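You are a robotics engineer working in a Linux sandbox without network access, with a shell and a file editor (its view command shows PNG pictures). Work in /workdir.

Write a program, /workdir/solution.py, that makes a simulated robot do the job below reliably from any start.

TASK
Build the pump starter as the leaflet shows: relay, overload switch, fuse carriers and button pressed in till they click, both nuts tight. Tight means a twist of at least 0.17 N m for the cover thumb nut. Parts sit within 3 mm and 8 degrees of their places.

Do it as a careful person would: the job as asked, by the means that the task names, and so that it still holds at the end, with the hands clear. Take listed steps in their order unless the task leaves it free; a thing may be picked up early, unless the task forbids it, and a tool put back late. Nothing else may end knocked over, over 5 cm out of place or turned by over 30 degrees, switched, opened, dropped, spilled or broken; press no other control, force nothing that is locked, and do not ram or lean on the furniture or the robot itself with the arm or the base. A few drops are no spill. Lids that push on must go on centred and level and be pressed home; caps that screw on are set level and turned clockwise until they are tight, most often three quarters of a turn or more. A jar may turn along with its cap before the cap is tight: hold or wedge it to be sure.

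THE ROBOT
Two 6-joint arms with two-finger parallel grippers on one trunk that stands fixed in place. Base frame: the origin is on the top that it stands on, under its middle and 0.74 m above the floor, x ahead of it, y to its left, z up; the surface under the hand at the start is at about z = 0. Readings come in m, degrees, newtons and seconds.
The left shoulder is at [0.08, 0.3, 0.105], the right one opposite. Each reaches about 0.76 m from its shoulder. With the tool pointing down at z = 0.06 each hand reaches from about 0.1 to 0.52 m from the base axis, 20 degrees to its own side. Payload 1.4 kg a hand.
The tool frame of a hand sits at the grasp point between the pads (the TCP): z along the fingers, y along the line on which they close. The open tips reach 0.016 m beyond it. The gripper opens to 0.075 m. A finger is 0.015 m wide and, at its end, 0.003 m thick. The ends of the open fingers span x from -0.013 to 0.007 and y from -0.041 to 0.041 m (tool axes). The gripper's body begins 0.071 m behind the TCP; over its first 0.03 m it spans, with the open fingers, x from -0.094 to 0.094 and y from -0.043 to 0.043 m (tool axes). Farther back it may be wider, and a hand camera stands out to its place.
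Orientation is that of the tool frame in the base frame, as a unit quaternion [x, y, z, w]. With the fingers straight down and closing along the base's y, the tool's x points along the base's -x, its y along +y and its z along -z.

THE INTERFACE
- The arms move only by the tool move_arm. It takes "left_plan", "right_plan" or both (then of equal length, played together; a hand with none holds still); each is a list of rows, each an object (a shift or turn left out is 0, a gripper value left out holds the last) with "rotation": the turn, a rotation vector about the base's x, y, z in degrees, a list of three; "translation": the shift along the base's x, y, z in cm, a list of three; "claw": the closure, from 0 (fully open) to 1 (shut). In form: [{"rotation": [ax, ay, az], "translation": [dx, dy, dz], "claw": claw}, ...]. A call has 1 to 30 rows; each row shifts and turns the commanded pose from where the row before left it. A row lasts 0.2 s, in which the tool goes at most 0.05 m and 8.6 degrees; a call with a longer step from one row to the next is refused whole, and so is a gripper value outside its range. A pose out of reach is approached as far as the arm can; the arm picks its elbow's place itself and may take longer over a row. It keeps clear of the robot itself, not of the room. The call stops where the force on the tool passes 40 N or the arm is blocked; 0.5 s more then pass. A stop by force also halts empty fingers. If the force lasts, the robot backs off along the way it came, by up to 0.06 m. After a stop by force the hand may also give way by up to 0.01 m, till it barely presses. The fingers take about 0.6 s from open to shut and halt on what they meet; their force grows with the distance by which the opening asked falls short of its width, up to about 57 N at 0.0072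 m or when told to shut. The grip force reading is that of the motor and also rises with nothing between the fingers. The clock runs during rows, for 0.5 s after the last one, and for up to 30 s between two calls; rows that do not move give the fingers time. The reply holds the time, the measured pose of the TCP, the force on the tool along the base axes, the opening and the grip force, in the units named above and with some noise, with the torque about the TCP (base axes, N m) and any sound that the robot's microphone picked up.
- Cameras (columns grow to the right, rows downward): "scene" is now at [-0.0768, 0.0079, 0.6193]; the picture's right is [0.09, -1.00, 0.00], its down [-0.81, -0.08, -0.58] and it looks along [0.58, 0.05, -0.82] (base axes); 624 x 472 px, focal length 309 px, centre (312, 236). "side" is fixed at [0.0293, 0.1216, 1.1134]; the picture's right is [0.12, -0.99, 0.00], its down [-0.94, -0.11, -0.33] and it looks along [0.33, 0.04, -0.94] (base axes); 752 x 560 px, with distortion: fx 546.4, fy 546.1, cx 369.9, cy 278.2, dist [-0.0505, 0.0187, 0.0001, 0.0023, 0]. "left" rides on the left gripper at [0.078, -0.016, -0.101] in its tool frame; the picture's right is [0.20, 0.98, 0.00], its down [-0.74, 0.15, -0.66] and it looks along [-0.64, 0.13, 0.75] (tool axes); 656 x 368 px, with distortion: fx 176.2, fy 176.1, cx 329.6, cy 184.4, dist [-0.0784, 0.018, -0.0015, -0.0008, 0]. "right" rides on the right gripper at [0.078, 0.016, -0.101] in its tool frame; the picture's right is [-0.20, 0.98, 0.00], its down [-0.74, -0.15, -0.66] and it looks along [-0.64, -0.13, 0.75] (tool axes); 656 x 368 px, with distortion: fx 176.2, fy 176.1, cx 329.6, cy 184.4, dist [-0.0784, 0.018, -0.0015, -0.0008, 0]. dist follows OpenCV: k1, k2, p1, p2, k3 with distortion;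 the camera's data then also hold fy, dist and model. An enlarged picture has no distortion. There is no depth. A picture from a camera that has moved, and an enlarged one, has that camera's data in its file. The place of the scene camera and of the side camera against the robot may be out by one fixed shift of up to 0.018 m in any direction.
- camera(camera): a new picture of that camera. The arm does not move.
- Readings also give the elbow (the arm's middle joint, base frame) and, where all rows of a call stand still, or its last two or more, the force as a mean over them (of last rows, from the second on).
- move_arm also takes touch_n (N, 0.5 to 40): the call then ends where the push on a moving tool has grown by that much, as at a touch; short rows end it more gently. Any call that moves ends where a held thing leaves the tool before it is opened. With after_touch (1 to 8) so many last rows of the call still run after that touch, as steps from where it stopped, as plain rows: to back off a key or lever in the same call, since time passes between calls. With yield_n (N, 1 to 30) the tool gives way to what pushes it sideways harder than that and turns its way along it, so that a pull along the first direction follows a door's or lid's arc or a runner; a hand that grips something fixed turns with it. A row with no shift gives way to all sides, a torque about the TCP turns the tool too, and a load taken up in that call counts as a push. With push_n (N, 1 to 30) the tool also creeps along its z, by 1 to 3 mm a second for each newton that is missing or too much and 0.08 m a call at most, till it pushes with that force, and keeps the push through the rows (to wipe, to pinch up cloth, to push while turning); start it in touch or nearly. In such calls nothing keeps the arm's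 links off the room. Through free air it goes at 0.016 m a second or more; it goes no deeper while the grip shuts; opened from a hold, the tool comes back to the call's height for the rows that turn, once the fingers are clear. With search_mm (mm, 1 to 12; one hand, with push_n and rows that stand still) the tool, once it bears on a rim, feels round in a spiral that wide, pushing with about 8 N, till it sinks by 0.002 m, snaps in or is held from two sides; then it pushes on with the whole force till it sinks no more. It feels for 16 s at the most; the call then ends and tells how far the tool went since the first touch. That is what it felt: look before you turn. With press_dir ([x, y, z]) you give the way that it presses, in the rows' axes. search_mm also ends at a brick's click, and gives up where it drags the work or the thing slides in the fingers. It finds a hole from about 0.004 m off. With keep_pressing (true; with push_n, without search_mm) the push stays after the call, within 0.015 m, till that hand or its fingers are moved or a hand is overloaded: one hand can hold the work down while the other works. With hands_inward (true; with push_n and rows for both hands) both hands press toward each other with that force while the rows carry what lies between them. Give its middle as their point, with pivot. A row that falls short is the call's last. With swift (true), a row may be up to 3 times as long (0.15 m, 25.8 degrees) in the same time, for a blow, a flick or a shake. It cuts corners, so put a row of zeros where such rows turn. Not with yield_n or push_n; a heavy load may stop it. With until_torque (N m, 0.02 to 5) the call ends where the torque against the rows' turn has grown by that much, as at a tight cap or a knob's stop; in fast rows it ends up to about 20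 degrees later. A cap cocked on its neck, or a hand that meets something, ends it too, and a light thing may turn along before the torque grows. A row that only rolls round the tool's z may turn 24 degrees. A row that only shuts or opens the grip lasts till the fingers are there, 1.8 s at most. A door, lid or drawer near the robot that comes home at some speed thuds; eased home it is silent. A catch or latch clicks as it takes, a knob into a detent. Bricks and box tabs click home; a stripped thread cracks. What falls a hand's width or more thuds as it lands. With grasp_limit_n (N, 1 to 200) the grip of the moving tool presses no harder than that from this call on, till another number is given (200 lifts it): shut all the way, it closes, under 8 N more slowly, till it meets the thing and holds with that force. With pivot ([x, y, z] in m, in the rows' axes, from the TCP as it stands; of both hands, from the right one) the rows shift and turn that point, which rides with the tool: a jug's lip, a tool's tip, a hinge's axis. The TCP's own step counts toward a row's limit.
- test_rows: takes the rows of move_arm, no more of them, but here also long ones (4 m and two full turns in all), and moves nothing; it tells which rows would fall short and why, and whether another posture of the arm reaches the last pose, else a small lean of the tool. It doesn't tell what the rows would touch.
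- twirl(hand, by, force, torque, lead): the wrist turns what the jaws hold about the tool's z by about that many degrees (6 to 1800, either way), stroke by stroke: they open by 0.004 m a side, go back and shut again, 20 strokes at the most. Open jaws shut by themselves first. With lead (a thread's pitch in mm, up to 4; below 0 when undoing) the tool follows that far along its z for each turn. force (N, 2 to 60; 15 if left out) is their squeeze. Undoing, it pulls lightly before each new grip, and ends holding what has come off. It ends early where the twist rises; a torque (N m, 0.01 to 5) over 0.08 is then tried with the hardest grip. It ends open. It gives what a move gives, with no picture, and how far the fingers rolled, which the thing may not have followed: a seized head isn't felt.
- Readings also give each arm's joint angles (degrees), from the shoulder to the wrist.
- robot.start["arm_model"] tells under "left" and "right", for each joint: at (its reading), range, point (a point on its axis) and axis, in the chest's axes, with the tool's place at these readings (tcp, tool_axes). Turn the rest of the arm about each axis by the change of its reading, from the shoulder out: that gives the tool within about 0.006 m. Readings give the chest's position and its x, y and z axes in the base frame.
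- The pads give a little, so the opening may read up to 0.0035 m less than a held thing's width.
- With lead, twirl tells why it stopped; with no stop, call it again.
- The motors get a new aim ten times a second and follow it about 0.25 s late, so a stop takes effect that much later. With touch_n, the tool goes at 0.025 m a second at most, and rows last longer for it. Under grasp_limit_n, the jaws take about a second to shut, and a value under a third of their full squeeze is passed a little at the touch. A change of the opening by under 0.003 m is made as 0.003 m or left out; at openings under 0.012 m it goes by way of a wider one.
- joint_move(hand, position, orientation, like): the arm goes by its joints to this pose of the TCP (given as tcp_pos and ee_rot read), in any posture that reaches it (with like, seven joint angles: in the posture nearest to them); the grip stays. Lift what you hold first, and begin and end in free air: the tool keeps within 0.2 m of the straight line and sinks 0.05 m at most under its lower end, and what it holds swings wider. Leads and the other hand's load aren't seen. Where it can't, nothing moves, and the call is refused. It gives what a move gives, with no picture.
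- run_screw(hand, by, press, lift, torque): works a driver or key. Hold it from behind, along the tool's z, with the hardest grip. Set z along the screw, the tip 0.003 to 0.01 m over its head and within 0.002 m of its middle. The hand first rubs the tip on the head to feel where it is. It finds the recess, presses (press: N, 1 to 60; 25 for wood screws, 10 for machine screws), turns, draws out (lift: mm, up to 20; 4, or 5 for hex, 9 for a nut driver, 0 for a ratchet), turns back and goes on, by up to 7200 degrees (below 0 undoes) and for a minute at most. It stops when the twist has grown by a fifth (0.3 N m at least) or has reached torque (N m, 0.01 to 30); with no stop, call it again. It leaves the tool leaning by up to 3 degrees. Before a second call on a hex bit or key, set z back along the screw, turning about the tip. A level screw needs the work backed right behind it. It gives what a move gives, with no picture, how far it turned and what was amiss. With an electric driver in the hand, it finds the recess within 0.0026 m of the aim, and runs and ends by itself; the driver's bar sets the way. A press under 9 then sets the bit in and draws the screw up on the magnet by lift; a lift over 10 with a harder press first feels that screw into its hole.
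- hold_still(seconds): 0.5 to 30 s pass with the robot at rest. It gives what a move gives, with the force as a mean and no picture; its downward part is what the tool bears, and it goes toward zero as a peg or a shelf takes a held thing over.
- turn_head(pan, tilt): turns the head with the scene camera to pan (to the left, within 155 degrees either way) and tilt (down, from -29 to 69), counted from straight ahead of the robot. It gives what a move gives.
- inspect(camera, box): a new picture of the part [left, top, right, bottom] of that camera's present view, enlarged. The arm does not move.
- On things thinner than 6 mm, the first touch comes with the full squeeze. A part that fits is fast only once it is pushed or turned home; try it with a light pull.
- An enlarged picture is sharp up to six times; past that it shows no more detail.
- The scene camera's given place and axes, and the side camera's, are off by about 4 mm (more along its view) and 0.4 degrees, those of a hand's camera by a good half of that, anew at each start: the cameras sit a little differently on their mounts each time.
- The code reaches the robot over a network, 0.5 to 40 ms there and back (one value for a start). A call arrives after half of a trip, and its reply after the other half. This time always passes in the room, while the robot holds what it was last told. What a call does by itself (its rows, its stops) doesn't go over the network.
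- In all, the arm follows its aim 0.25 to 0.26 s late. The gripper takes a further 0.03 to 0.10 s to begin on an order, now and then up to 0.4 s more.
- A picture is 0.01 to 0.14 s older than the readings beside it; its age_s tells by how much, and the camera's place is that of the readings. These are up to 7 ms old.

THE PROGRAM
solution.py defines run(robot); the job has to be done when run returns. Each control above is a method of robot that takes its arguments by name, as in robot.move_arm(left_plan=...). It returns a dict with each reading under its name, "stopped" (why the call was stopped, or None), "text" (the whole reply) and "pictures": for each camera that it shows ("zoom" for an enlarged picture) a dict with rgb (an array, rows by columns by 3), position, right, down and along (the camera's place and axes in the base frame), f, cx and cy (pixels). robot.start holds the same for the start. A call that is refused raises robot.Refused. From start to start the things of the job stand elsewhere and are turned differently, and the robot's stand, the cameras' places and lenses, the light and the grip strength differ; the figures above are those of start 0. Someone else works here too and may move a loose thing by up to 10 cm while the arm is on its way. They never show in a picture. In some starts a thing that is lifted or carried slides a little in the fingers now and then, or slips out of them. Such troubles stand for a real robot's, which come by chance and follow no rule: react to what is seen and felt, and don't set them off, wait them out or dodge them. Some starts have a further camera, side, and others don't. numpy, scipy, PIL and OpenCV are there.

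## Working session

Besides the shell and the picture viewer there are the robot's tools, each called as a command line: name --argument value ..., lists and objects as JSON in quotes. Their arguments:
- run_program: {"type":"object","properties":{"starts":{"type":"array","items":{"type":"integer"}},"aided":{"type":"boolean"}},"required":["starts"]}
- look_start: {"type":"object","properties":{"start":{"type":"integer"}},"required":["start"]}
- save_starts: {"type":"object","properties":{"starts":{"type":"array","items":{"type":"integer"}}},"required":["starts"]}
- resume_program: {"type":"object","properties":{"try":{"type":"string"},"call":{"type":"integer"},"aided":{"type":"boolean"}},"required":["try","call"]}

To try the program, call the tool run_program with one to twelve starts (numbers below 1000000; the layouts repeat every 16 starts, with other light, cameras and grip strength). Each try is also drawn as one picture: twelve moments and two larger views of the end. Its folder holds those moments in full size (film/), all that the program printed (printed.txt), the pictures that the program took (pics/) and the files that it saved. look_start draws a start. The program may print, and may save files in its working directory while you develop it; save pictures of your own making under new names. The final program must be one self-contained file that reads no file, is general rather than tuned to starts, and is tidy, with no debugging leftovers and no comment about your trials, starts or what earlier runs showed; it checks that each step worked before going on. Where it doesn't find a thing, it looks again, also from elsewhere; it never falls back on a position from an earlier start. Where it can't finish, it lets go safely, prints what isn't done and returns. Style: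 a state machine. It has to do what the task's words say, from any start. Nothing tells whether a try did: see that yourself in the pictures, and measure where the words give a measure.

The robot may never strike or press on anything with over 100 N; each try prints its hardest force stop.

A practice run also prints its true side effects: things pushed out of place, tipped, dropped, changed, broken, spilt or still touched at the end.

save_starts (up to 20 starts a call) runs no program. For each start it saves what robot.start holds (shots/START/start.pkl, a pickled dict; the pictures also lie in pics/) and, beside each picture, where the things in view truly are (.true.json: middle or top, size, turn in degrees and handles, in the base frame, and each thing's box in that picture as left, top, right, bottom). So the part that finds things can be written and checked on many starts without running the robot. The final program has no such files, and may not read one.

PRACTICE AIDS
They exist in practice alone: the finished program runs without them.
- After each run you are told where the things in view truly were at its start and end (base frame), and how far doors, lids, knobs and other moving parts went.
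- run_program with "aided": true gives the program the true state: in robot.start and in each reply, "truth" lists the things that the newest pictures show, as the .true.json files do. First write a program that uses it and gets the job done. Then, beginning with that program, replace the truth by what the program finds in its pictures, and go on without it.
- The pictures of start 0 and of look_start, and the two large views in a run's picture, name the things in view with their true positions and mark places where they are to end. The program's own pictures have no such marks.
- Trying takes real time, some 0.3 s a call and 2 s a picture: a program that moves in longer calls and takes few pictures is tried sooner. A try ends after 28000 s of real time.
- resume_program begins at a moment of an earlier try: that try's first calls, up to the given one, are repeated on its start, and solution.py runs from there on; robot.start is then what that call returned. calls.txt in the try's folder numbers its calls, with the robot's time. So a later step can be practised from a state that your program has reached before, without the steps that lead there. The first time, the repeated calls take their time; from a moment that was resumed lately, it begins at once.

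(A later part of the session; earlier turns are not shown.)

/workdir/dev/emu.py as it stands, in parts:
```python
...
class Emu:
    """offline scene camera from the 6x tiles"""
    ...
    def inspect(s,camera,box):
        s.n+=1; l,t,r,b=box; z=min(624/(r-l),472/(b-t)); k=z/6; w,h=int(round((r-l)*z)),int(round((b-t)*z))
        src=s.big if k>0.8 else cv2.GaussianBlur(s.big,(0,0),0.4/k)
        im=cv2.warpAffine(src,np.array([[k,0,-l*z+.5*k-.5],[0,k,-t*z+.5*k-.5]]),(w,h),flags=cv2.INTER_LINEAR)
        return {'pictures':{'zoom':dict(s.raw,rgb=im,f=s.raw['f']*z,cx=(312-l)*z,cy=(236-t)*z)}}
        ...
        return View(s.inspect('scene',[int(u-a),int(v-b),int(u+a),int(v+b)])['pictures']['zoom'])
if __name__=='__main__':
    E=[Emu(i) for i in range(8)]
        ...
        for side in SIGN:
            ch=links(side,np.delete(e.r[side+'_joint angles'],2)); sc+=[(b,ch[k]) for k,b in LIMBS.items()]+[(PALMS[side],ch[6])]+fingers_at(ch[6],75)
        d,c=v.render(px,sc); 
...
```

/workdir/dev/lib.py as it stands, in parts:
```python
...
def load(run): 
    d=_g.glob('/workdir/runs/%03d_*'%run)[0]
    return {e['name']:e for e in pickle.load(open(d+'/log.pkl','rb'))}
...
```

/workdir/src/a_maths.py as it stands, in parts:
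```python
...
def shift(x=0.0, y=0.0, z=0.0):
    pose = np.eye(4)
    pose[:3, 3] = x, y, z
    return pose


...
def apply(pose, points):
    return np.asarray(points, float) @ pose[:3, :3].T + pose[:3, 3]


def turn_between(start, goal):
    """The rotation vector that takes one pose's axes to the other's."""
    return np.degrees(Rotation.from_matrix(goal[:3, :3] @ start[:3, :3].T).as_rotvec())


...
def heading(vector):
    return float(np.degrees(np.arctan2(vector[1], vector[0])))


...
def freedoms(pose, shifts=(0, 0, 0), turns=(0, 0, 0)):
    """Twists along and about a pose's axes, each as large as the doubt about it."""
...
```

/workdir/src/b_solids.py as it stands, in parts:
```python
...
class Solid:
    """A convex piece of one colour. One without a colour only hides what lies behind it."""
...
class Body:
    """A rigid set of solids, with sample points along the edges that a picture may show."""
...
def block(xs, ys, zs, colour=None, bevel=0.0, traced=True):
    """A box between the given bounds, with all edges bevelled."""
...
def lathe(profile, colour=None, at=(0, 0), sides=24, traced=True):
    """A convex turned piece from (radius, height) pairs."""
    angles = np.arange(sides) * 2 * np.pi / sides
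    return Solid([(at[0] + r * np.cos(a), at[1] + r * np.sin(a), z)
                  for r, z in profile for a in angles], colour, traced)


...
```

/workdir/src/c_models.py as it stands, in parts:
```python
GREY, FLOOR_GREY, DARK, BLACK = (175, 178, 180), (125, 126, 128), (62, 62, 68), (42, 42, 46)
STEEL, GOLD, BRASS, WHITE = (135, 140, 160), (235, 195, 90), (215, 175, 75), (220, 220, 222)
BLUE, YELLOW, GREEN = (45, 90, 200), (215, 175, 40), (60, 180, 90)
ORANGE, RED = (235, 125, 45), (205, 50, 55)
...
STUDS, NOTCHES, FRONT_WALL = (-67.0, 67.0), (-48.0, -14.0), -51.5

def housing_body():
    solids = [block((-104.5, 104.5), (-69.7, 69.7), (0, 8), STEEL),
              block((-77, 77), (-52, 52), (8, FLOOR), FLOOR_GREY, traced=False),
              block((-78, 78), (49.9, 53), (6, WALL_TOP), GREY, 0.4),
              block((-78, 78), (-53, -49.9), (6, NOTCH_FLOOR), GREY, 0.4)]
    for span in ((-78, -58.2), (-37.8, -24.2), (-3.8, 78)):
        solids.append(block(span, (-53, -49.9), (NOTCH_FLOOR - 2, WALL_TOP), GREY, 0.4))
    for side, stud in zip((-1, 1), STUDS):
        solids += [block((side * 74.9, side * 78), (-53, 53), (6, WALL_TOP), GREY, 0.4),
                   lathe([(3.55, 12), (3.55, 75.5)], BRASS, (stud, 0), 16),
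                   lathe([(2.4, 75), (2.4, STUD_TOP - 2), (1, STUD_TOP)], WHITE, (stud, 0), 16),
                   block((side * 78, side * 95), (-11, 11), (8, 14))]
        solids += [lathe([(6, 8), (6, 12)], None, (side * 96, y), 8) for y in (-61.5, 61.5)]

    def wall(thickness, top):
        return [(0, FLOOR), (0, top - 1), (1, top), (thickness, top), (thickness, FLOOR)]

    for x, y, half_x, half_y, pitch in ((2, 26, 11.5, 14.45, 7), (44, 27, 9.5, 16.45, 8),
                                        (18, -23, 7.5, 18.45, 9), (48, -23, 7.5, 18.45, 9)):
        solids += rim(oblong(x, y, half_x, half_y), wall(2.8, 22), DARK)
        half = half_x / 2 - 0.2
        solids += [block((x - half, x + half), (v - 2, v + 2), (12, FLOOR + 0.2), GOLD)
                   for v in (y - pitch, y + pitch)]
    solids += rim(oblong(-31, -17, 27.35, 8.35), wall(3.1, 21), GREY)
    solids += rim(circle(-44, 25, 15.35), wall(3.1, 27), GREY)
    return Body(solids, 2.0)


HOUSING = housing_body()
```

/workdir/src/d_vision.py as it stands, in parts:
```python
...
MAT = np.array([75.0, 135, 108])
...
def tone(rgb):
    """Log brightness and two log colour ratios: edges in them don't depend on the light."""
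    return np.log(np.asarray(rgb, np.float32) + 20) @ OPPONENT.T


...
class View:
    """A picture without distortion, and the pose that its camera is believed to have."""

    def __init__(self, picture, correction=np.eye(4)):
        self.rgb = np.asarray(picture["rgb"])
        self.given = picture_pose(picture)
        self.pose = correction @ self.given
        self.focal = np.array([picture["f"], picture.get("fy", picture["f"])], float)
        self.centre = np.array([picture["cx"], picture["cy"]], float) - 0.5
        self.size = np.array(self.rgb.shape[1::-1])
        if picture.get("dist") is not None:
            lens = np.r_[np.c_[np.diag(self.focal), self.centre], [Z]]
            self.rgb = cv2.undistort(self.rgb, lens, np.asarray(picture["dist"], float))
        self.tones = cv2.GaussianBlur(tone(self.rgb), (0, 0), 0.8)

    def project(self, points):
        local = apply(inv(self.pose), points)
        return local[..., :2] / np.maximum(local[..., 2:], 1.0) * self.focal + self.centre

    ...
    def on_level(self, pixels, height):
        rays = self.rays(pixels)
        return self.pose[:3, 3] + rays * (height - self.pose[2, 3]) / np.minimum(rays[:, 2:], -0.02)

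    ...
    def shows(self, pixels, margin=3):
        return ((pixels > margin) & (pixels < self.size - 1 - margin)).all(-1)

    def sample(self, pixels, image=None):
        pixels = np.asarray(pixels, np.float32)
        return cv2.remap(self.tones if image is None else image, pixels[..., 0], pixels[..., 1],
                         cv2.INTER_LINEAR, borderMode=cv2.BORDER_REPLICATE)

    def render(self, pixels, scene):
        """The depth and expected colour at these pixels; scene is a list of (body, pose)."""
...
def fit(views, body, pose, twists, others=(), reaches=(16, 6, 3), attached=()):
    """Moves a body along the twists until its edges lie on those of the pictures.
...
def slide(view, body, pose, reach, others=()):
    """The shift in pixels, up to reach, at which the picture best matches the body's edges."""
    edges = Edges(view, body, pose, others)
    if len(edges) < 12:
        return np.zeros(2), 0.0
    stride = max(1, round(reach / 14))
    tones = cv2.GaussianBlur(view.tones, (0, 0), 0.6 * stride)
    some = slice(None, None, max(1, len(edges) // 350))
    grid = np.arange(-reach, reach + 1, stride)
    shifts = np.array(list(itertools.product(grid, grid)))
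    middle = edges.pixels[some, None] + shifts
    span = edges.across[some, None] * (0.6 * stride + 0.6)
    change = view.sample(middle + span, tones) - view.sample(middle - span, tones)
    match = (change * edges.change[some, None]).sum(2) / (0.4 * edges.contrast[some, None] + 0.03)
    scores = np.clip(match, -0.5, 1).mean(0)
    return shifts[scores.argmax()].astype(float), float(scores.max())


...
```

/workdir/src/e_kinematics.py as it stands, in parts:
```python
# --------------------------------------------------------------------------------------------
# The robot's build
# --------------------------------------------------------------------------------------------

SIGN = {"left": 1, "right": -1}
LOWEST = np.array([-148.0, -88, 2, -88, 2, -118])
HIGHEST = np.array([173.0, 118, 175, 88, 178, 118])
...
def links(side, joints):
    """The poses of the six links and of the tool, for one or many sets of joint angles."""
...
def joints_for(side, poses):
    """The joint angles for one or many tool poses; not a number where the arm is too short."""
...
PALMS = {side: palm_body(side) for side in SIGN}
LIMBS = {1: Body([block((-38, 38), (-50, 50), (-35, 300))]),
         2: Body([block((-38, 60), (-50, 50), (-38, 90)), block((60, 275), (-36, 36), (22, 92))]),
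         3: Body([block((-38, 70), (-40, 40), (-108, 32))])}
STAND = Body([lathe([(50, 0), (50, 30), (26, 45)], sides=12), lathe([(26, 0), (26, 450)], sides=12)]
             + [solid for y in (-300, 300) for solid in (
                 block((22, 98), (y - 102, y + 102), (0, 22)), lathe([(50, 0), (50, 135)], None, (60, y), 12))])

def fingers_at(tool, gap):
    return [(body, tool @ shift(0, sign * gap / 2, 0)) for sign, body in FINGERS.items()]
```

```bash
cd /workdir; python3 - <<'E'
import re
s=open('src/c_models.py').read()
s=s[:s.index('HOUSING = housing_body()')]
s=s.replace('def housing_body():','def housing_solids():').replace('    return Body(solids, 2.0)\n','    return solids\n')
head='''# --------------------------------------------------------------------------------------------
# The things of the job
# --------------------------------------------------------------------------------------------

MAT_HUE, GREEN_HUE, NO_HUE, BLUE_HUE, YELLOW_HUE, ORANGE_HUE, RED_HUE = range(7)
'''
s=head+s+'''def case(half, colour, bevel=0.6):
    return block(*((-size, size) for size in half), colour, bevel)


def label(half_x, half_y, top):
    return block((-half_x, half_x), (-half_y, half_y), (top - 1, top + 0.15), WHITE)


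def terminal_solids():
    solids = [case((27, 8, 11), ORANGE)]
    for x in (-20, -10, 0, 10, 20):
        solids += [lathe([(2.55, 10), (2.55, 11.2)], WHITE, (x, 0), 12),
                   block((x - 2.25, x + 2.25), (-8.1, 8.1), (-0.5, 4.7), BLACK)]
    return solids


def grommet_solids():
    return [block((-13, 13), (side * 2.4, side * 6), (-11.5, 11.5), BLACK, 0.8) for side in (-1, 1)] + [
        block((-10, 10), (-3, 3), (-8.5, 11.4), BLACK)]


def cover_solids():
    return [case((78, 53, 20), GREY, 0.4), lathe([(25.9, 0), (25.9, 20.2)], YELLOW),
            lathe([(18.1, 0), (18.1, 34.3)], GREY), lathe([(6, 0), (6, 43)], DARK, sides=12),
            block((-35, 35), (-53.15, 53.15), (-12, 12), BLUE),
            *(lathe([(3.3, 0), (3.3, 20.1)], (10, 10, 10), (stud, 0), 12) for stud in STUDS)]


def leaflet_solids():
    def sheet(low, high, colour):
        return Solid(apply(shift(z=3) @ rx(-30), list(itertools.product((-210, 210), (0, 6), (low, high)))), colour)

    return [sheet(0, 110, (200, 198, 185)), sheet(110, 302, None)]


class Kind:
    """A sort of thing. Its frame is upright, in the middle of its main piece of these half sizes."""

    def __init__(self, name, solids, half, hue, round_=False, marked=False, spacing=1.0, anchor=None):
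        self.name, self.body, self.half = name, Body(solids, spacing), np.array(half, float)
        self.hue, self.round, self.marked = hue, round_, marked
        self.radius = norm(self.body.points, axis=1).max()
        self.anchor = anchor or (min(half) * 1.3, np.median(half))
        self.rests = [shift(z=half[2])]
        if self.radius < 50:
            self.rests += [shift(z=half[0]) @ ry(90), shift(z=half[2]) @ rx(180)]
            self.rests += [] if round_ else [shift(z=half[1]) @ rx(90)]


HOUSING = Kind("housing", housing_solids(), (78, 53, 0), NO_HUE, spacing=2.0, anchor=(25, 60))
LEAFLET = Kind("leaflet", leaflet_solids(), (210, 0, 0), NO_HUE, spacing=6.0)
TERMINAL = Kind("terminal block", terminal_solids(), (27, 8, 11), ORANGE_HUE)
RELAY = Kind("relay", [case((11, 14, 19), BLUE), label(7.2, 10.1, 19)], (11, 14, 19), BLUE_HUE, marked=True)
OVERLOAD = Kind("overload switch", [case((9, 16, 17), YELLOW), lathe([(4.1, 16), (4.1, 22)], BLACK, sides=12)],
                (9, 16, 17), YELLOW_HUE, marked=True)
FUSE = Kind("fuse carrier", [case((7, 18, 15), GREEN), label(3.5, 12, 15)], (7, 18, 15), GREEN_HUE, marked=True)
CAPACITOR = Kind("capacitor", [lathe([(14.5, -27), (15, -26.5), (15, 26.5), (14.5, 27)], WHITE),
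                               lathe([(15.15, 9), (15.15, 18.7)], BLUE), block((-8, 8), (-8, 8), (27, 34))],
                 (15, 15, 27), BLUE_HUE, round_=True, anchor=(40, 10))
GROMMET = Kind("grommet", grommet_solids(), (13, 6, 11.5), NO_HUE)
COVER = Kind("cover", cover_solids(), (78, 53, 20), YELLOW_HUE, spacing=2.0, anchor=(40, 24))
NUT = Kind("thumb nut", [lathe([(12, -3), (12, 8.5)], DARK), lathe([(7, -8.5), (7, 0)], BLACK),
                         lathe([(3.2, 0), (3.2, 8.6)], (5, 5, 5), sides=12)], (12, 12, 8.5), NO_HUE, round_=True)
BUTTON = Kind("button", [lathe([(13, -8), (14, -7), (14, 6.3), (12, 8)], RED)], (14, 14, 8), RED_HUE, round_=True)


class Thing:
    """One thing on the bench; its pose is None while it isn't known."""

    def __init__(self, kind, pose=None):
        self.kind, self.pose, self.fitted = kind, pose, False
'''
open('src/c_models.py','w').write(s)
s=open('src/e_kinematics.py').read()
s=s.replace('''STAND = Body([lathe([(50, 0), (50, 30), (26, 45)], sides=12), lathe([(26, 0), (26, 450)], sides=12)]
''','''STAND = Body([lathe([(50, 0), (50, 30), (26, 45)], sides=12),
              Solid(apply(ry(-15), lathe([(26, 0), (26, 450)], sides=12).points))]
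''')
open('src/e_kinematics.py','w').write(s)
E
cat > src/f_search.py <<'E'
# --------------------------------------------------------------------------------------------
# Finding things in a picture
# --------------------------------------------------------------------------------------------

COLOUR_ANGLES = np.radians([245, 84, 62, 28])


def mat_tone(view):
    """The tone of the mat, which fills much of a whole picture."""
    tones = view.tones[::4, ::4].reshape(-1, 3)
    green = tones[(tones[:, 1] < -0.13) & (np.abs(tones[:, 2]) < 0.12)]
    return np.median(green, 0) if len(green) > 200 else tone(MAT)


def hues(tones, mat):
    """Which of the hues each tone is nearest to."""
    table = np.vstack([mat[1:], mat[1:] * 1.55 + (0, 0.07), mat[1:] * 0.15,
                       0.42 * np.c_[np.cos(COLOUR_ANGLES), np.sin(COLOUR_ANGLES)]])
    colour = tones[..., 1:] * 0.5 / np.maximum(norm(tones[..., 1:], axis=-1, keepdims=True), 0.5)
    found = (colour @ table.T - (table ** 2).sum(1) / 2).argmax(-1)
    return np.where((found == MAT_HUE) & (tones[..., 0] < mat[0] - 0.6), NO_HUE, found)


def pixel_grid(low, high, step):
    u, v = np.meshgrid(*(np.arange(a, b, step, dtype=np.float32) for a, b in zip(low, high)))
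    return np.stack([u, v], -1)


def hue_picture(view, scene):
    """The hue of each pixel; -1 where a known thing is in the way."""
    found = hues(view.tones, view.mat)
    grid = pixel_grid((0, 0), view.size, 2)
    hidden = np.isfinite(view.render(grid.reshape(-1, 2), scene)[0]).reshape(grid.shape[:2])
    hidden = cv2.resize(cv2.dilate(hidden.astype(np.uint8), np.ones((2, 2))), None, fx=2, fy=2)
    found[hidden[:view.size[1], :view.size[0]] > 0] = -1
    return found


def from_above(view, image, height, outside):
    """A picture's values on a level grid over the bench, and the grid's points."""
    flat = pixel_grid((-60, -840), (780, 840), 3)
    points = np.dstack([flat, np.full(flat.shape[:2], height)])
    pixels = view.project(points)
    values = cv2.remap(image.astype(np.float32), *np.float32(pixels).transpose(2, 0, 1), cv2.INTER_NEAREST)
    return np.where(view.shows(pixels, 1) & (view.depth(points) > 30), values, outside), points


def spots(view, hue_of, kind, most=5):
    """Places with a patch of the kind's hue and size, the likeliest first."""
    height, size = kind.anchor
    like = hue_of == kind.hue
    if kind.hue == NO_HUE and kind is not HOUSING:
        like &= view.tones[..., 0] < view.mat[0] + 0.1
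    like, points = from_above(view, like, height, 0.0)
    score = cv2.GaussianBlur(like, (0, 0), size / 5) - cv2.GaussianBlur(like, (0, 0), size / 1.7)
    width = 2 * int(size / 3) + 1
    peaks = (score == cv2.dilate(score, np.ones((width, width)))) & (score > 0.1)
    return points[peaks][np.argsort(-score[peaks])][:most]


def agreement(view, kind, pose, others):
    """The share of a thing's picture that has the right hue, and from -1 to 1 how surely its mark is there."""
    outline = view.project(apply(pose, kind.body.points))
    low, high = np.maximum(outline.min(0), 0), np.minimum(outline.max(0), view.size)
    pixels = pixel_grid(low, high, max(1.0, (high - low).max() / 50)).reshape(-1, 2)
    if not len(pixels):
        return 0.0, 0.0
    depth, colour = view.render(pixels, [(kind.body, pose)])
    own = (depth < view.render(pixels, others)[0]) & np.isfinite(colour[:, 0])
    if own.sum() < 10:
        return 0.0, 0.0
    expected = hues(tone(colour[own]), tone(MAT))
    right = hues(view.sample(pixels[own][None])[0], view.mat) == expected
    mark = right[expected == NO_HUE] if kind.marked else []
    return right.mean(), (2 * np.sum(mark) - len(mark)) / max(len(mark), 0.02 * own.sum())


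def on_mat(pose, doubt=8.0):
    """The freedoms of a thing that lies on the mat."""
    return freedoms(shift(*pose[:3, 3]), (doubt, doubt, 0.7), (0, 0, doubt))


def judge(view, kind, found, others):
    """One number for how good a fit is; above 0.6 or so it is the thing."""
    share, mark = agreement(view, kind, found.pose, others)
    return found.score * min(1.0, share + 0.25) + 0.15 * mark


def recognise(view, kind, spot, others, rests):
    """The best way for a thing of this kind to lie near the spot: merit and pose."""
    scale = view.focal[0] / view.depth(spot)
    reach, guesses = int(scale * (10 + kind.radius / 5)), []
    for rest in rests:
        upright = abs(rest[2, 2]) > 0.9
        count = 1 if kind.round and upright else 36 if kind is HOUSING or not upright else 18
        for yaw in 10 * np.arange(count):
            pose = shift(*spot[:2]) @ rz(yaw) @ rest
            pixels, score = slide(view, kind.body, pose, reach, others)
            pose[:3, 3] = view.on_level([view.project(pose[:3, 3]) + pixels], pose[2, 3])[0]
            guesses.append((score, pose))
    best = 0.0, None
    for _, pose in sorted(guesses, key=lambda guess: -guess[0])[:5]:
        found = fit([view], kind.body, pose, on_mat(pose), others, (int(3 + scale * kind.radius / 9), 5, 3))
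        for option in [found] + ([fit([view], kind.body, found.pose @ rx(180), on_mat(pose), others, (4, 3))]
                                 if kind.marked else []):
            merit = judge(view, kind, option, others)
            if merit > best[0] and abs(option.pose[2, 2] - pose[2, 2]) < 0.5:
                best = merit, option.pose
    return best


def find_leaflet(view, hue_of, housing):
    """The leaflet's pose, from where its lower part stands out against the mat."""
    across = np.linspace(-195, 195, 9)
    paper = [(x, rise * 0.58, rise) for x in across for rise in (15, 60)]
    round_it = [(x, -15, 0) for x in across] + [(x, y, y * 1.7) for x in (-228, 228) for y in (3, 10, 20)]
    signs = np.r_[np.full(len(paper), -1), np.ones(len(round_it))]
    on_the_mat = np.where(hue_of < 0, 0, np.where(hue_of == MAT_HUE, 1, -1))
    places = np.insert(pixel_grid((-400, 60), (400, 500), 10).reshape(-1, 2), 2, 0, 1)
    best = 0.0, None
    for yaw in range(-45, 46, 3):
        pixels = view.project(apply(housing, places[:, None] + apply(rz(yaw), paper + round_it)))
        scores = (view.sample(pixels, on_the_mat.astype(np.float32)) * view.shows(pixels) * signs).mean(1)
        if scores.max() > best[0]:
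            best = scores.max(), housing @ shift(*places[scores.argmax()]) @ rz(yaw)
    return best
E
python3 - <<'E'
s=open('/workdir/src/d_vision.py').read()
s=s.replace('''    def __init__(self, picture, correction=np.eye(4)):
        self.rgb = np.asarray(picture["rgb"])
''','''    def __init__(self, picture, correction=np.eye(4), mat=None):
        self.rgb = np.asarray(picture["rgb"])
''').replace('''        self.tones = cv2.GaussianBlur(tone(self.rgb), (0, 0), 0.8)
''','''        self.tones = cv2.GaussianBlur(tone(self.rgb), (0, 0), 0.8)
        self.mat = mat_tone(self) if mat is None else mat
        self.blurred = {}
''').replace('''    tones = cv2.GaussianBlur(view.tones, (0, 0), 0.6 * stride)
''','''    if stride not in view.blurred:
        view.blurred[stride] = cv2.GaussianBlur(view.tones, (0, 0), 0.6 * stride)
    tones = view.blurred[stride]
''')
open('/workdir/src/d_vision.py','w').write(s)
E
cd dev; cat > det0.py <<'E'
from emu import *
def robot_scene(r):
    sc=[(STAND,np.eye(4))]
    for side in SIGN:
        ch=links(side,np.delete(r[side+'_joint angles'],2)); sc+=[(b,ch[k]) for k,b in LIMBS.items()]+[(PALMS[side],ch[6])]+fingers_at(ch[6],75)
    return sc
PAL=np.array([(60,90,60),(0,255,0),(200,200,200),(255,0,0),(0,255,255),(0,128,255),(0,0,255),(90,0,90)],np.uint8)
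if __name__=='__main__':
  ims=[]
  for i in range(8):
    e=Emu(i); v=View(e.raw); t=time.time(); h=hue_picture(v,robot_scene(e.r)); im=PAL[h]
    im[(h==2)&(v.tones[...,0]<v.mat[0]+.1)]=0
    S=spots(v,h,HOUSING); print(v.mat,time.time()-t,S[:2].ravel())
    for k,(u,w) in enumerate(v.project(S).astype(int)): cv2.putText(im,str(k),(u-4,w+4),0,.5,(255,255,0),2)
    ims.append(im[100:400,60:560])
  sheet(ims,3)
E
python3 det0.py
```

```text
[ 4.54 -0.3  -0.04] 0.08233761787414551 [-60. 441.  25. 321. 105.  25.]
[ 4.58 -0.28 -0.  ] 0.08380293846130371 [ 297.  159.   25.  342. -534.   25.]
[ 4.6  -0.28 -0.01] 0.07571840286254883 [ 360. -105.   25.  378.  543.   25.]
[ 4.75 -0.29 -0.02] 0.08185410499572754 [ 369. -120.   25.  342. -525.   25.]
[ 4.45 -0.26 -0.03] 0.08241486549377441 [ 309.  -60.   25.  333. -372.   25.]
[ 4.87 -0.28 -0.01] 0.07772207260131836 [360. 195.  25. 573. 837.  25.]
[ 4.46 -0.27 -0.01] 0.07517576217651367 [ 297. -450.   25.  255.  216.   25.]
[ 4.61 -0.3  -0.04] 0.07930183410644531 [ 348. -114.   25.  306. -360.   25.]
```

View /tmp/a.png

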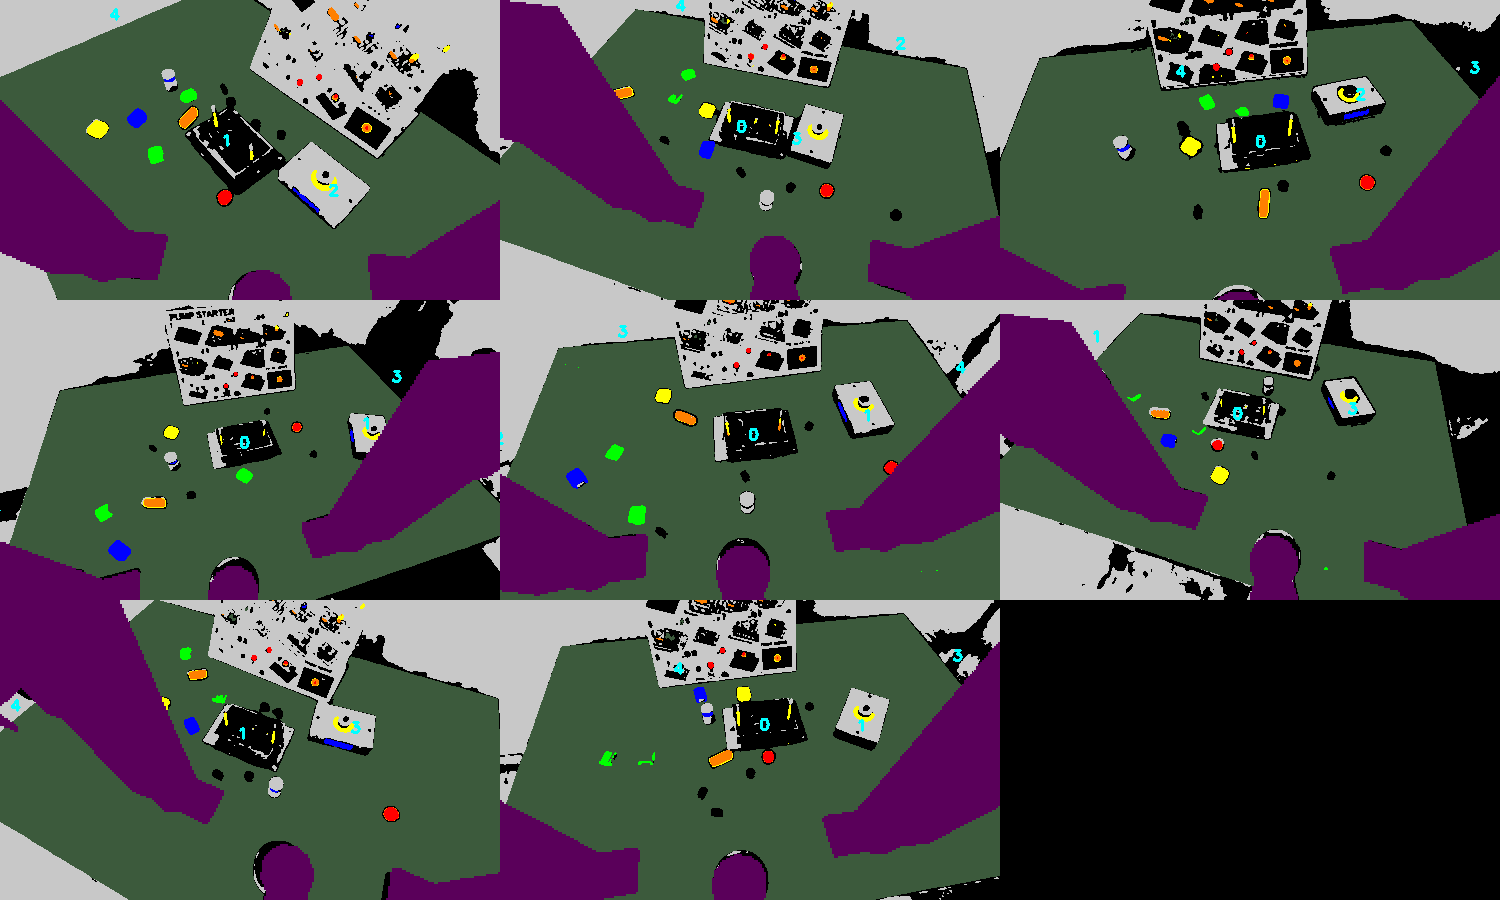

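```bash
cd /workdir/dev; python3 - <<'E'
from emu import *
for i in range(16):
    d=pickle.load(open(f'/workdir/shots/{i}/start.pkl','rb')); p=d['pictures']['scene']; v=View(p)
    T=json.load(open(f'/workdir/shots/{i}/pics/000_scene.true.json')); T=T if isinstance(T,list) else T.get('things',T)
    out=[]
    for t in T:
        if 'fuse' in t['name']:
            b=t.get('box'); 
            if b is None: b=[x for k,x in t.items() if 'box' in k][0]
            u,w=(b[0]+b[2])//2,int(b[1]*.6+b[3]*.4); u=int(u)
            c=np.median(v.tones[w-1:w+2,u-1:u+2].reshape(-1,3),0); m=v.tones[max(w-25,0):w+25,u-25:u+25].reshape(-1,3); m=np.median(m[hues(m,v.mat)==0],0)
            out.append(str(c-m))
    print(i,v.mat,*out)
E
```

```text
0 [ 4.51 -0.3  -0.04] [-0.01 -0.31  0.08] [-0.11 -0.43  0.05]
1 [ 4.59 -0.28 -0.  ] [ 0.23 -0.09  0.06] [ 0.13 -0.28  0.07]
2 [ 4.59 -0.28 -0.01] [ 0.16 -0.2   0.07] [-0.01 -0.27  0.08]
3 [ 4.74 -0.28 -0.02] [ 0.09 -0.21  0.08] [ 0.13 -0.15  0.07]
4 [ 4.46 -0.26 -0.03] [ 0.08 -0.17  0.08] [ 0.02 -0.32  0.07]Traceback (most recent call last):
  File "<stdin>", line 9, in <module>
IndexError: list index out of range
```

```bash
cd /workdir; python3 - <<'E'
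s=open('src/f_search.py').read()
s=s.replace("mat[1:] * 1.55 + (0, 0.07)","mat[1:] + (-0.1, 0.07)")
s=s.replace('''    if kind.hue == NO_HUE and kind is not HOUSING:
        like &= view.tones[..., 0] < view.mat[0] + 0.1
''','''    if kind.hue == NO_HUE:
        like &= (view.tones[..., 0] > view.mat[0] + 0.1) == (kind is CAPACITOR)
''')
open('src/f_search.py','w').write(s)
s=open('src/c_models.py').read()
s=s.replace("(15, 15, 27), BLUE_HUE, round_=True, anchor=(40, 10))","(15, 15, 27), NO_HUE, round_=True, anchor=(40, 15))")
open('src/c_models.py','w').write(s)
E
cd dev; cat > det1.py <<'E'
from det0 import *
def zoom(e,v,P,radius,fix):
    half=max(radius*v.focal[0]/v.depth(P),236/6); u,w=v.project(P); a=half*312/236
    u=np.clip(u,a,624-a); w=np.clip(w,half,472-half)
    return View(e.inspect('scene',[int(u-a),int(w-half),int(u+a),int(w+half)])['pictures']['zoom'],fix,v.mat)
ims=[]
for i in map(int,sys.argv[1].split(',')):
    e=Emu(i); v=View(e.raw); t=time.time(); rob=robot_scene(e.r); h=hue_picture(v,rob); fix=np.eye(4)
    for S in spots(v,h,HOUSING):
        z=zoom(e,v,S,150,fix); m,p=recognise(z,HOUSING,S,rob,HOUSING.rests); print('housing',S,'%.2f'%m,'%.1fs'%(time.time()-t))
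        if p is not None and m>.3:
            f=fit([z],HOUSING.body,p,freedoms(p,(5,5,15),(1,1,2)),rob,(8,4,3)); print('   ',f.score,six(f.pose))
            if f.score>.6: break
    H=shift(*f.pose[:2,3])@rz(heading(f.pose[:3,0])); fix=H@inv(f.pose); v=View(e.raw,fix); known=[(HOUSING.body,H)]
    h=hue_picture(v,rob+known); t=time.time(); sc,p=find_leaflet(v,h,H); f=fit([v],LEAFLET.body,p,on_mat(p,10),rob+known,(5,3)); tl=[x for x in e.truth if x['name']=='leaflet'][0]
    print('leaflet %.2f %.2f'%(sc,f.score),apply(f.pose,(0,96.5,133))-np.array(tl['centre'])*1000,heading(f.pose[:3,0])-tl['yaw'],six(inv(H)@f.pose)[[0,1,5]],'%.1fs'%(time.time()-t)); known.append((LEAFLET.body,f.pose))
    for kind,n in ((COVER,1),(RELAY,1),(OVERLOAD,1),(TERMINAL,1),(BUTTON,1),(CAPACITOR,1),(FUSE,2),(GROMMET,2),(NUT,2)):
        h=hue_picture(v,rob+known); t=time.time(); out=[]
        for S in spots(v,h,kind):
            z=zoom(e,v,S,kind.radius*1.3+20,fix); m,p=recognise(z,kind,S,rob+known,kind.rests[1:2] if kind.marked else kind.rests[:1])
            if p is None: out.append('none'); continue
            d=min((np.array(x['centre'])*1000-p[:3,3] for x in e.truth if kind.name in x['name']),key=norm)
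            out.append('%.2f(%.0f,%.0f|%.1f)'%(m,d[0],d[1],agreement(z,kind,p,rob+known)[1]) if norm(d)<30 else 'x%.2f'%m)
            if m>.55 and norm(d)<30: known.append((kind.body,p)); n-=1
            if not n: break
        print('  ',kind.name,*out,'%.1fs'%(time.time()-t),'MISSING' if n else '')
E
python3 det1.py 0,1,2,3
```

```text
housing [ 483. -447.   25.] 0.08 2.7s
housing [330.  96.  25.] 0.78 5.4s
    0.7856209784200008 [ 315.53   87.8     7.1    -0.34   -0.29 -134.92]
leaflet 1.00 0.94 [0.9  1.4  0.57] 2.8597710093502826 [ 27.59 216.18   4.78] 0.3s
   cover x0.02 0.88(9,-4|0.0) 1.8s 
   relay 0.85(8,-4|0.0) 0.6s 
   overload switch 0.89(7,-2|0.3) 0.7s 
   terminal block 0.89(9,-3|0.0) 0.6s 
   button 0.84(9,-3|0.0) 0.1s 
   capacitor 0.89(9,-4|0.0) 0.1s 
   fuse carrier 0.87(9,-2|0.5) 0.69(10,-4|0.0) 1.5s 
   grommet x0.25 x0.36 0.78(8,-3|0.0) x0.16 0.72(9,-3|0.0) 2.1s 
   thumb nut 0.74(8,-3|0.0) 0.64(8,-3|0.0) 0.1s 
housing [ 330. -516.   25.] 0.06 3.0s
housing [306. 138.  25.] 0.83 5.7s
    0.8310593063044976 [312.79 131.2    1.16  -0.02   0.05 -90.36]
leaflet 1.00 0.96 [ -6.99 -10.47   0.28] 0.06195172708973473 [-23.61 216.58   0.43] 0.4s
   cover x0.07 0.94(9,9|0.0) 1.9s 
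   relay 0.70(6,8|0.0) 1.1s 
   overload switch 0.91(4,5|0.6) 1.1s 
   terminal block 0.90(4,9|0.0) 0.8s 
   button 0.86(8,8|0.0) 0.1s 
   capacitor 0.90(8,8|0.0) 0.1s 
   fuse carrier 0.82(5,9|0.0) 0.88(4,9|0.0) 1.6s 
   grommet x0.27 x0.26 0.85(5,8|0.0) 0.77(6,8|0.0) 1.7s 
   thumb nut 0.76(9,9|0.0) 0.80(7,8|0.0) 0.1s 
housing [ 366. -123.   25.] 0.83 2.6s
    0.8332028474605332 [ 371.56 -113.18    9.29   -0.24    0.1   -89.91]
leaflet 1.00 0.96 [ 1.7  -2.46  0.33] 0.41566946477674094 [-34.37 219.69  -0.67] 0.3s
   cover x0.04 0.92(-2,3|0.0) 1.7s 
   relay 0.84(-3,3|0.0) 0.9s 
   overload switch 0.94(-3,1|0.6) 0.7s 
   terminal block 0.84(-1,4|0.0) 0.7s 
   button 0.91(-2,4|0.0) 0.1s 
   capacitor 0.93(-1,3|0.0) 0.1s 
   fuse carrier 0.90(-4,4|0.4) 0.72(-3,3|0.0) 1.7s 
   grommet x0.28 x0.28 0.79(-2,4|0.0) 0.84(-2,3|0.0) 1.5s 
   thumb nut 0.86(-3,4|0.0) 0.76(-3,4|0.0) 0.1s 
housing [ 375. -132.   25.] 0.85 2.6s
    0.8494679033020558 [ 379.94 -119.36    5.69    0.26   -0.24  -90.11]
leaflet 1.00 0.96 [ 9.96 -9.86  0.39] -0.5319014552746353 [ 44.16 213.79  -3.43] 0.3s
   cover x0.04 0.88(-9,8|0.0) 1.7s 
   relay 0.75(-13,6|0.0) 0.6s 
   overload switch 0.97(-13,7|0.6) 0.8s 
   terminal block 0.87(-11,9|0.0) 0.5s 
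   button 0.91(-9,9|0.0) 0.1s 
   capacitor 0.91(-10,9|0.0) 0.1s 
   fuse carrier 0.83(-11,9|0.0) 0.79(-11,8|0.1) 1.8s 
   grommet 0.88(-11,9|0.0) x0.33 x0.33 0.87(-11,9|0.0) 1.3s 
   thumb nut 0.92(-11,10|0.0) 0.89(-11,10|0.0) 0.1s 
```

```bash
cd /workdir/dev; cat kinfit1.py | cut -c1-260; python3 kinfit1.py 2>&1 | cut -c1-220 | tail -40; cat fingfit2.py | cut -c1-240
```

```text
from lib import *
import kin
from scipy.optimize import least_squares
out=pickle.load(open('kindata.pkl','rb'))
def chain(side,q):
    s=kin.SIGN[side]
    F=[shift(60,s*300,105)@rz(-s*q[0])]
    F.append(F[-1]@shift(20,0,0)@ry(q[1])); F.append(F[-1]@shift(0,0,264)@ry(q[2]-90)); F.append(F[-1]@shift(245,0,60)@ry(q[3]-90))
    F.append(F[-1]@shift(0,0,-74)@rx(s*(q[4]-90))); F.append(F[-1]@rz(s*q[5])); F.append(F[-1]@shift(-44,0,-166.3)@ry(180))
    return F
def grav(side,q):
    F=chain(side,q); s=kin.SIGN[side]
    ms=[(1,(0,0,132),1.2),(2,(120,0,54),0.85),(3,(0,0,-50),0.46),(4,(0,0,-5),0.35),(5,(0,0,-65),0.7)]
    ax=[-s*F[0][:3,2],F[1][:3,1],F[2][:3,1],F[3][:3,1],s*F[4][:3,0],s*F[5][:3,2]]
    return np.array([sum(np.cross(apply(F[k],c)-F[j][:3,3],[0,0,-9.81*m])@ax[j]/1000 for k,c,m in ms if k>=j) for j in range(6)])
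def tw(x): return shift(*x[:3])@turn(x[3:])
if __name__=='__main__':
 for st,(B,rec) in out.items():
  for side in('left','right'):
    R=[r for r in rec if r['side']==side and r['score']>.56]
    for r in R:
        r['q']=np.delete(r['r'][side+'_joint angles'],2); r['g']=grav(side,r['q'])
        r['mount']=inv(chain(side,r['q'])[-1])@r['given']; r['dir']=np.zeros(6) if r['q0'] is None else np.sign(r['q']-r['q0'])
    for name,use in (('off',[0]),('cart',[5]),('off+grav',[0,1]),('off+grav+back',[0,1,2]),('off+gain',[0,3]),('off+grav+gain',[0,1,3]),('all+toolrot',[0,1,3,5])):
        def res(x,raw=False):
            p=x[12:].reshape(6,6)*np.isin(np.arange(6),use)[:,None]; o=[]
            for r in R:
                q=r['q']+p[0]+p[1]*r['g']+p[2]*r['dir']+p[3]*(r['q']-[30,10,90,70,90,0])/57
                C=chain(side,q)[-1]@tw(p[5])@r['mount']@tw(x[:6])
                if name=='cart': C=shift(*C[:3,3])@turn(x[9:12])@inv(shift(*C[:3,3]))@C
                rel=inv(B@tw(x[6:12]*(1 if name!='cart' else np.r_[1,1,1,0,0,0])))@C
                d=inv(rel)@r['rel']; c=apply(inv(r['rel']),[0,0,20])
                o.append(np.r_[apply(d,c)-c,turn_between(np.eye(4),d)])
            o=np.array(o)
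            if raw: return o
            return np.r_[(o/[.5,.5,.8,.25,.25,.15]).ravel(),x[:3]/2,x[3:6]/.25,x[6:9]/10,x[9:12]/(.5 if name!='cart' else 5),x[12:]/3]
        s=least_squares(res,np.zeros(48),loss='soft_l1'); o=res(s.x,True)
        print(st,side,len(R),'%-14s'%name,'rms',np.sqrt((o**2).mean(0)), *(['\n   cam',s.x[:6],'base',s.x[6:12],'\n   ',*[s.x[12:].reshape(6,6)[u] for u in use]] if name in('off+grav+back','off+grav+gain') else []))
   cam [-1.19  1.86 -0.83 -0.03  0.05  0.11] base [ 5.48  2.63 -4.55 -0.49  0.36  0.05] 
    [ 0.77 -0.44 -1.48 -2.08  2.05 -0.99] [-0.    0.1   0.16 -0.47  0.91  0.  ] [-0.17 -0.14 -0.03 -0.07 -0.14 -0.24]
14 left 23 off+gain       rms [0.93 0.91 1.08 0.33 0.2  0.24]
14 left 23 off+grav+gain  rms [0.84 0.46 0.97 0.28 0.21 0.24] 
   cam [-1.18  1.08  0.09 -0.11  0.02  0.08] base [ 7.28  4.02 -2.63 -0.27  0.09  0.05] 
    [ 0.79  3.63 -4.83 -1.84  2.03 -1.03] [ 0.   -0.59  0.77 -0.6   0.07 -0.  ] [-0.12  3.96 -0.54 -0.44 -0.4  -0.13]
14 left 23 all+toolrot    rms [0.84 0.46 0.95 0.28 0.21 0.24]
14 right 15 off            rms [0.9  0.78 2.24 0.52 0.36 0.3 ]
14 right 15 cart           rms [3.66 2.7  3.23 0.84 0.57 0.47]
14 right 15 off+grav       rms [0.66 0.55 2.47 0.53 0.36 0.24]
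14 right 15 off+grav+back  rms [0.41 0.41 2.47 0.52 0.28 0.25] 
   cam [-1.33  1.87  4.17  0.64 -0.25 -0.08] base [  6.89 -16.45  -5.17  -0.98  -0.13  -0.07] 
    [ 0.14 -0.2  -0.93  2.21  0.58  6.05] [-0.    0.05  0.23  0.03  1.27  0.  ] [-0.16 -0.02 -0.01 -0.03 -0.09 -0.15]
14 right 15 off+gain       rms [0.59 0.61 2.29 0.51 0.3  0.24]
14 right 15 off+grav+gain  rms [0.58 0.6  2.25 0.5  0.3  0.24] 
   cam [-0.8   1.79  2.87  0.67 -0.33 -0.12] base [  6.26 -17.71  -2.24  -1.12  -0.17  -0.09] 
    [ 0.37 -1.01 -0.47  3.05  0.5   6.12] [ 0.    0.24 -0.06 -0.31  0.02 -0.  ] [-0.51 -1.26  0.21 -0.61 -0.7  -0.11]
14 right 15 all+toolrot    rms [0.59 0.59 2.27 0.49 0.3  0.24]
30 left 20 off            rms [1.2  1.31 1.78 0.41 0.27 0.25]
30 left 20 cart           rms [5.47 4.87 3.31 1.12 0.55 0.81]
30 left 20 off+grav       rms [0.85 1.04 1.79 0.31 0.26 0.28]
30 left 20 off+grav+back  rms [0.71 0.79 1.81 0.33 0.24 0.24] 
   cam [ 0.43  2.4   3.17 -0.03 -0.04 -0.05] base [ 7.02 -3.47 -1.38 -0.67 -0.26  0.11] 
    [ 0.18 -0.79 -2.04 -2.35  2.01 -0.57] [-0.    0.12  0.36 -0.67  1.19  0.  ] [-0.13 -0.11  0.01 -0.02 -0.05 -0.17]
30 left 20 off+gain       rms [0.89 1.09 1.57 0.33 0.25 0.24]
30 left 20 off+grav+gain  rms [0.7  0.39 1.56 0.28 0.26 0.22] 
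   cam [ 0.69  1.28  3.98 -0.17 -0.05 -0.06] base [ 7.53 -2.64 -3.69 -0.42 -0.47  0.1 ] 
    [ 0.16  4.66 -4.34 -3.25  2.02 -0.62] [-0.   -0.84  0.99  0.27  0.05 -0.  ] [-0.02  5.95 -0.59  0.68 -0.43 -0.09]
30 left 20 all+toolrot    rms [0.7  0.38 1.56 0.28 0.26 0.22]
30 right 11 off            rms [0.85 1.14 2.47 0.67 0.54 0.35]
30 right 11 cart           rms [2.71 2.18 4.19 0.77 0.64 0.34]
30 right 11 off+grav       rms [0.71 1.13 2.02 0.66 0.56 0.34]
30 right 11 off+grav+back  rms [0.75 0.28 1.94 0.55 0.5  0.27] 
   cam [-0.37 -1.16 -1.54 -0.12 -0.23 -0.13] base [ 11.43 -28.68   0.96  -0.71  -0.72  -0.08] 
    [ 0.63 -1.6   4.91  0.87  0.78  5.83] [ 0.    0.09 -0.58  0.6  -0.88  0.  ] [-0.14 -0.23 -0.13 -0.12 -0.26 -0.12]
30 right 11 off+gain       rms [0.49 1.05 1.94 0.62 0.55 0.29]
30 right 11 off+grav+gain  rms [0.49 1.01 1.97 0.63 0.55 0.27] 
   cam [-1.56 -1.13 -1.37  0.01 -0.16 -0.04] base [ 12.7  -26.9    5.5   -1.13  -1.21  -0.08] 
    [ 0.71  1.33 -0.02  3.55  0.84  5.56] [-0.   -0.24 -0.12 -0.89  0.17 -0.  ] [-0.88  0.92 -1.03 -2.69 -0.79 -0.4 ]
30 right 11 all+toolrot    rms [0.47 1.04 1.94 0.63 0.55 0.26]
from lib import *
from fingfit import toolpose,FING
def build(p,gap=75.1):
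    g=type('o',(),p); S=[]
    for s in(-1,1):
        def lev(z,x0,x1,y0,y1,yb): return [(x,s*(gap/2+y),z) for x,y in((x0,y0),(x1,y0),(x1,y1),(x0,y0+yb))]
        a=lev(g.z0,g.xb0,g.xf,g.yi0,g.yo0,1.2); b=lev(g.z1,g.xb1,g.xf,g.yi1,g.yo1,2); c=lev(-28,g.xb2,g.xf,g.yi2,g.yo2,3); d=lev(-55,-94,g.xf,5.5,27,20)
        S+=[Solid(a+b,FING),Solid(b+c,FING),Solid(c+d)]
    S.append(block((-94,8),(-65,65),(-100,-55)))
    return Body(S,1.0)
P0=dict(z0=15,xb0=-4,xf=7,yi0=0,yo0=1.8,z1=-7,xb1=-22,yi1=1.4,yo1=5.5,xb2=-42,yi2=3,yo2=14)
G=[]
for st in (14,30):
    L={e['name']:e for e in pickle.load(open(f'/workdir/runs/006_start{st}/log.pkl','rb'))}
    for side in('left','right'):
        sh=[]
        for j in (0,1,2):
            e=L[f'{side}_fz{j}']; v=View(e['pic']); v.pose=inv(toolpose(e['r'],side))@v.pose; sh.append((v,round(e['r'][side+'_finger_gap']*1000,1),[]))
        G.append(dict(pose=np.eye(4),shots=sh))
for st in range(16):
    s=pickle.load(open(f'/workdir/shots/{st}/start.pkl','rb'))
    for side in('left','right'):
        v=View(s['pictures'][side]); v.pose=inv(toolpose(s,side))@v.pose; G.append(dict(pose=np.eye(4),shots=[(v,75.1,[])]))
tw=lambda p: freedoms(shift(78,0,-101),(1.5,1.5,1.5),(.15,.15,.15))
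P=bundle2(build,P0,G,tw,rounds=(12,8,6,4,3,3))
D=np.array([six(g['now']) for g in G]); print(D[:4]); print(D[4::2].mean(0),D[5::2].mean(0),D.std(0))
sheet([draw(g['shots'][j][0],[(build(P,g['shots'][j][1]),g['now'])],scale=2)[60:500,300:1000] for g,j in ((G[0],0),(G[1],1),(G[2],2),(G[3],2))],2)
```

```bash
cd /workdir; cat runs/007_start14/solution.py | cut -c1-220; head -c 3000 runs/007_start14/printed.txt; cat dev/play.py | cut -c1-200
```

```text
import sys; sys.path.insert(0,'/workdir/dev')
from ex import *
def run(robot):
    L=Arm(robot,'left'); R=Arm(robot,'right')
    sc=robot.start['pictures']['scene']
    B=np.array([0.328,0.049,0.02])
    R.go(T(DOWN,(0.25,-0.42,0.15)))
    L.go(T(DOWN,(0.33,0.05,0.125))); L.go(T(DOWN,(0.33,0.05,0.085)))
    p=snap(robot,'left','ref',r=L.r); k=0
    for d in [(0,1,0)]*3+[(0,-1,0)]*7+[(0,1,0)]*6+[(1,0,0)]*4+[(-1,0,0)]*6+[(0,0,-1)]*5+[(0,0,1)]*5:
        M=L.cmd.copy(); M[:3,3]+=np.array(d)*0.001
        L.go(M); snap(robot,'left',f's{k}',B,zoom=1.6,ref=p,r=L.r); LOG[-1]['cmd']=M; k+=1
    L.go(T(DOWN,(0.33,0.05,0.125))); L.go(T(DOWN,(0.3,0.2,0.14)))
    c=np.array(sc['position']); P=np.array([0.36,0.0,0.25]); k=0
    n=(P-[0.0,-0.04,0]-c); n/=np.linalg.norm(n); z=np.array([0.6,-0.8,0]); z-=n*(z@n); z/=np.linalg.norm(z)
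    for name,y in (('side',n),('front',np.cross(z,n)),('back',-np.cross(z,n)),('side2',-n)):
        M=T(np.c_[np.cross(y,z),y,z],P); print(name,ik('left',M))
        if margin('left',M)<1: continue
        q0=ik('left',L.cmd); q1=ik('left',M)
        for t in np.linspace(0,1,7)[1:]: L.go(fk('left',q0+(q1-q0)*t))
        for claw in (0,1):
            L.go(M,claw=claw,still=4)
            snap(robot,'scene',f'{name}{claw}',P-0.06*z-0.02*M[:3,0],zoom=2.6,ref=sc,r=L.r)
            snap(robot,'scene',f'{name}{claw}z',P-0.025*z-0.02*M[:3,0],zoom=5,ref=sc,r=L.r)
    save()
side [ 25.6118   5.6002 139.3716 -78.8643  47.1601  59.3846]
front [ 35.2793  -3.4511 148.3481 -75.862   56.1024 -35.3157]
back [ 27.6533  20.0235 140.0924 -93.2771  49.0321 148.2897]
side2 [  37.0587   13.814   149.587   -93.9554   57.7663 -126.0682]
                                                                                                                                                                                                                                                                                                                                                                                                                                                                                                                                                                                                                                                                                                                                                                                                                                                                                                                                                                                                                                                                                                                                                                                                                                                                                                                                                                                                                                                                                                                                                                                                                                     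                                                                                                                                                                                                                                                                                                                                                                                                                                                                                                                                                                                                                                                                                                                                                                                                                                                                                                                                                               
from lib import *
import kin
L=load(7); B=shift(326.8,48.7,4.3)@rz(-90.4); p=None
for k in range(36):
    e=L[f's{k}']; v=View(e['pic']); r=e['r']
    if p is None:
        dd,s=slide(v,HOUSING,B,40); p=swing(v,B[:3,3],dd)@B; p=fit([v],HOUSING,p,freedoms(v.pose,(5,5,5),(3,3,3))+freedoms(p,(8,8,8),(2,2,2)),reaches=(16,10,6,3)).pose
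    f=fit([v],HOUSING,p,freedoms(p,(3,3,3),(2,2,2)),reaches=(6,3,2)); p=f.pose
    rd=np.array(r['left_tcp_pos'])*1000; tr=apply(B@inv(p),rd); cm=e['cmd'][:3,3]*1000
    if k==0: o=(cm.copy(),tr-rd)
    print('%.2f'%f.score,'cmd',(cm-o[0]).round(1),'read-cmd',(rd-cm).round(1),'true-read',(tr-rd-o[1]).round(1),turn_between(p,B).round(1))
```

```bash
cd /workdir; cat > solution.py <<'E'
import sys; sys.path.insert(0,'/workdir/dev')
from lib import *
def rd(r,side):
    p=np.eye(4); p[:3,:3]=Rotation.from_quat(r[side+'_ee_rot']).as_matrix(); p[:3,3]=np.array(r[side+'_tcp_pos'])*1000; return p
def run(robot):
    rng=np.random.default_rng(1); cmd={s:rd(robot.start,s) for s in SIGN}; log=[]
    def go(G,n=1,still=0):
        plans={}
        for s in SIGN:
            d=(G[s][:3,3]-cmd[s][:3,3])/10/n; w=turn_between(cmd[s],G[s])/n
            plans[s+'_plan']=[dict(translation=list(d),rotation=list(w))]*n+[dict(translation=[0,0,0])]*still; cmd[s]=G[s]
        r=robot.move_arm(**plans); log.append(dict(cmd=dict(cmd),n=n,still=still,read={s:rd(r,s) for s in SIGN},force={s:r[s+'_force'] for s in SIGN},q={s:r[s+'_joint angles'] for s in SIGN},t=r['time']))
        return r
    q0={s:np.array([-60,5,85,86,90,0.]) for s in SIGN}
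    qa={s:joints_for(s,cmd[s]) for s in SIGN}; print(qa,robot.start['left_joint angles'])
    go({s:links(s,np.r_[qa[s][0],q0[s][1:]])[-1] for s in SIGN},8)
    for k in range(1,5): go({s:links(s,np.r_[qa[s][0]+(-60-qa[s][0])*k/4,q0[s][1:]])[-1] for s in SIGN},4)
    q0={s:np.array([-60,20,75,80,90,0.]) for s in SIGN}; q=dict(q0)
    go({s:links(s,q[s])[-1] for s in SIGN},8)
    for size,count in ((2,25),(.6,40),(.15,30)):
        for k in range(count):
            q={s:q[s]+rng.normal(size=6)*size-0.15*(q[s]-q0[s])*size/2 for s in SIGN}
            go({s:links(s,q[s])[-1] for s in SIGN},3 if size>1 else 1)
            if k%5==0: go(dict(cmd),1,4)
    p=robot.inspect(camera='left',box=[250,100,410,260])['pictures']['zoom']; print(p['rgb'].shape,p['f'],p['position'],p['along'])
    p=robot.inspect(camera='left',box=[300,100,380,260])['pictures']['zoom']; print(p['rgb'].shape,p['f'])
    p=robot.inspect(camera='scene',box=[250,100,330,180])['pictures']['zoom']; print(p['rgb'].shape,p['f'])
    r=robot.hold_still(seconds=1); print({k:v for k,v in r.items()})
    pickle.dump(log,open('log.pkl','wb')); print(' '*2500)
E
```

```text
(no output)
```

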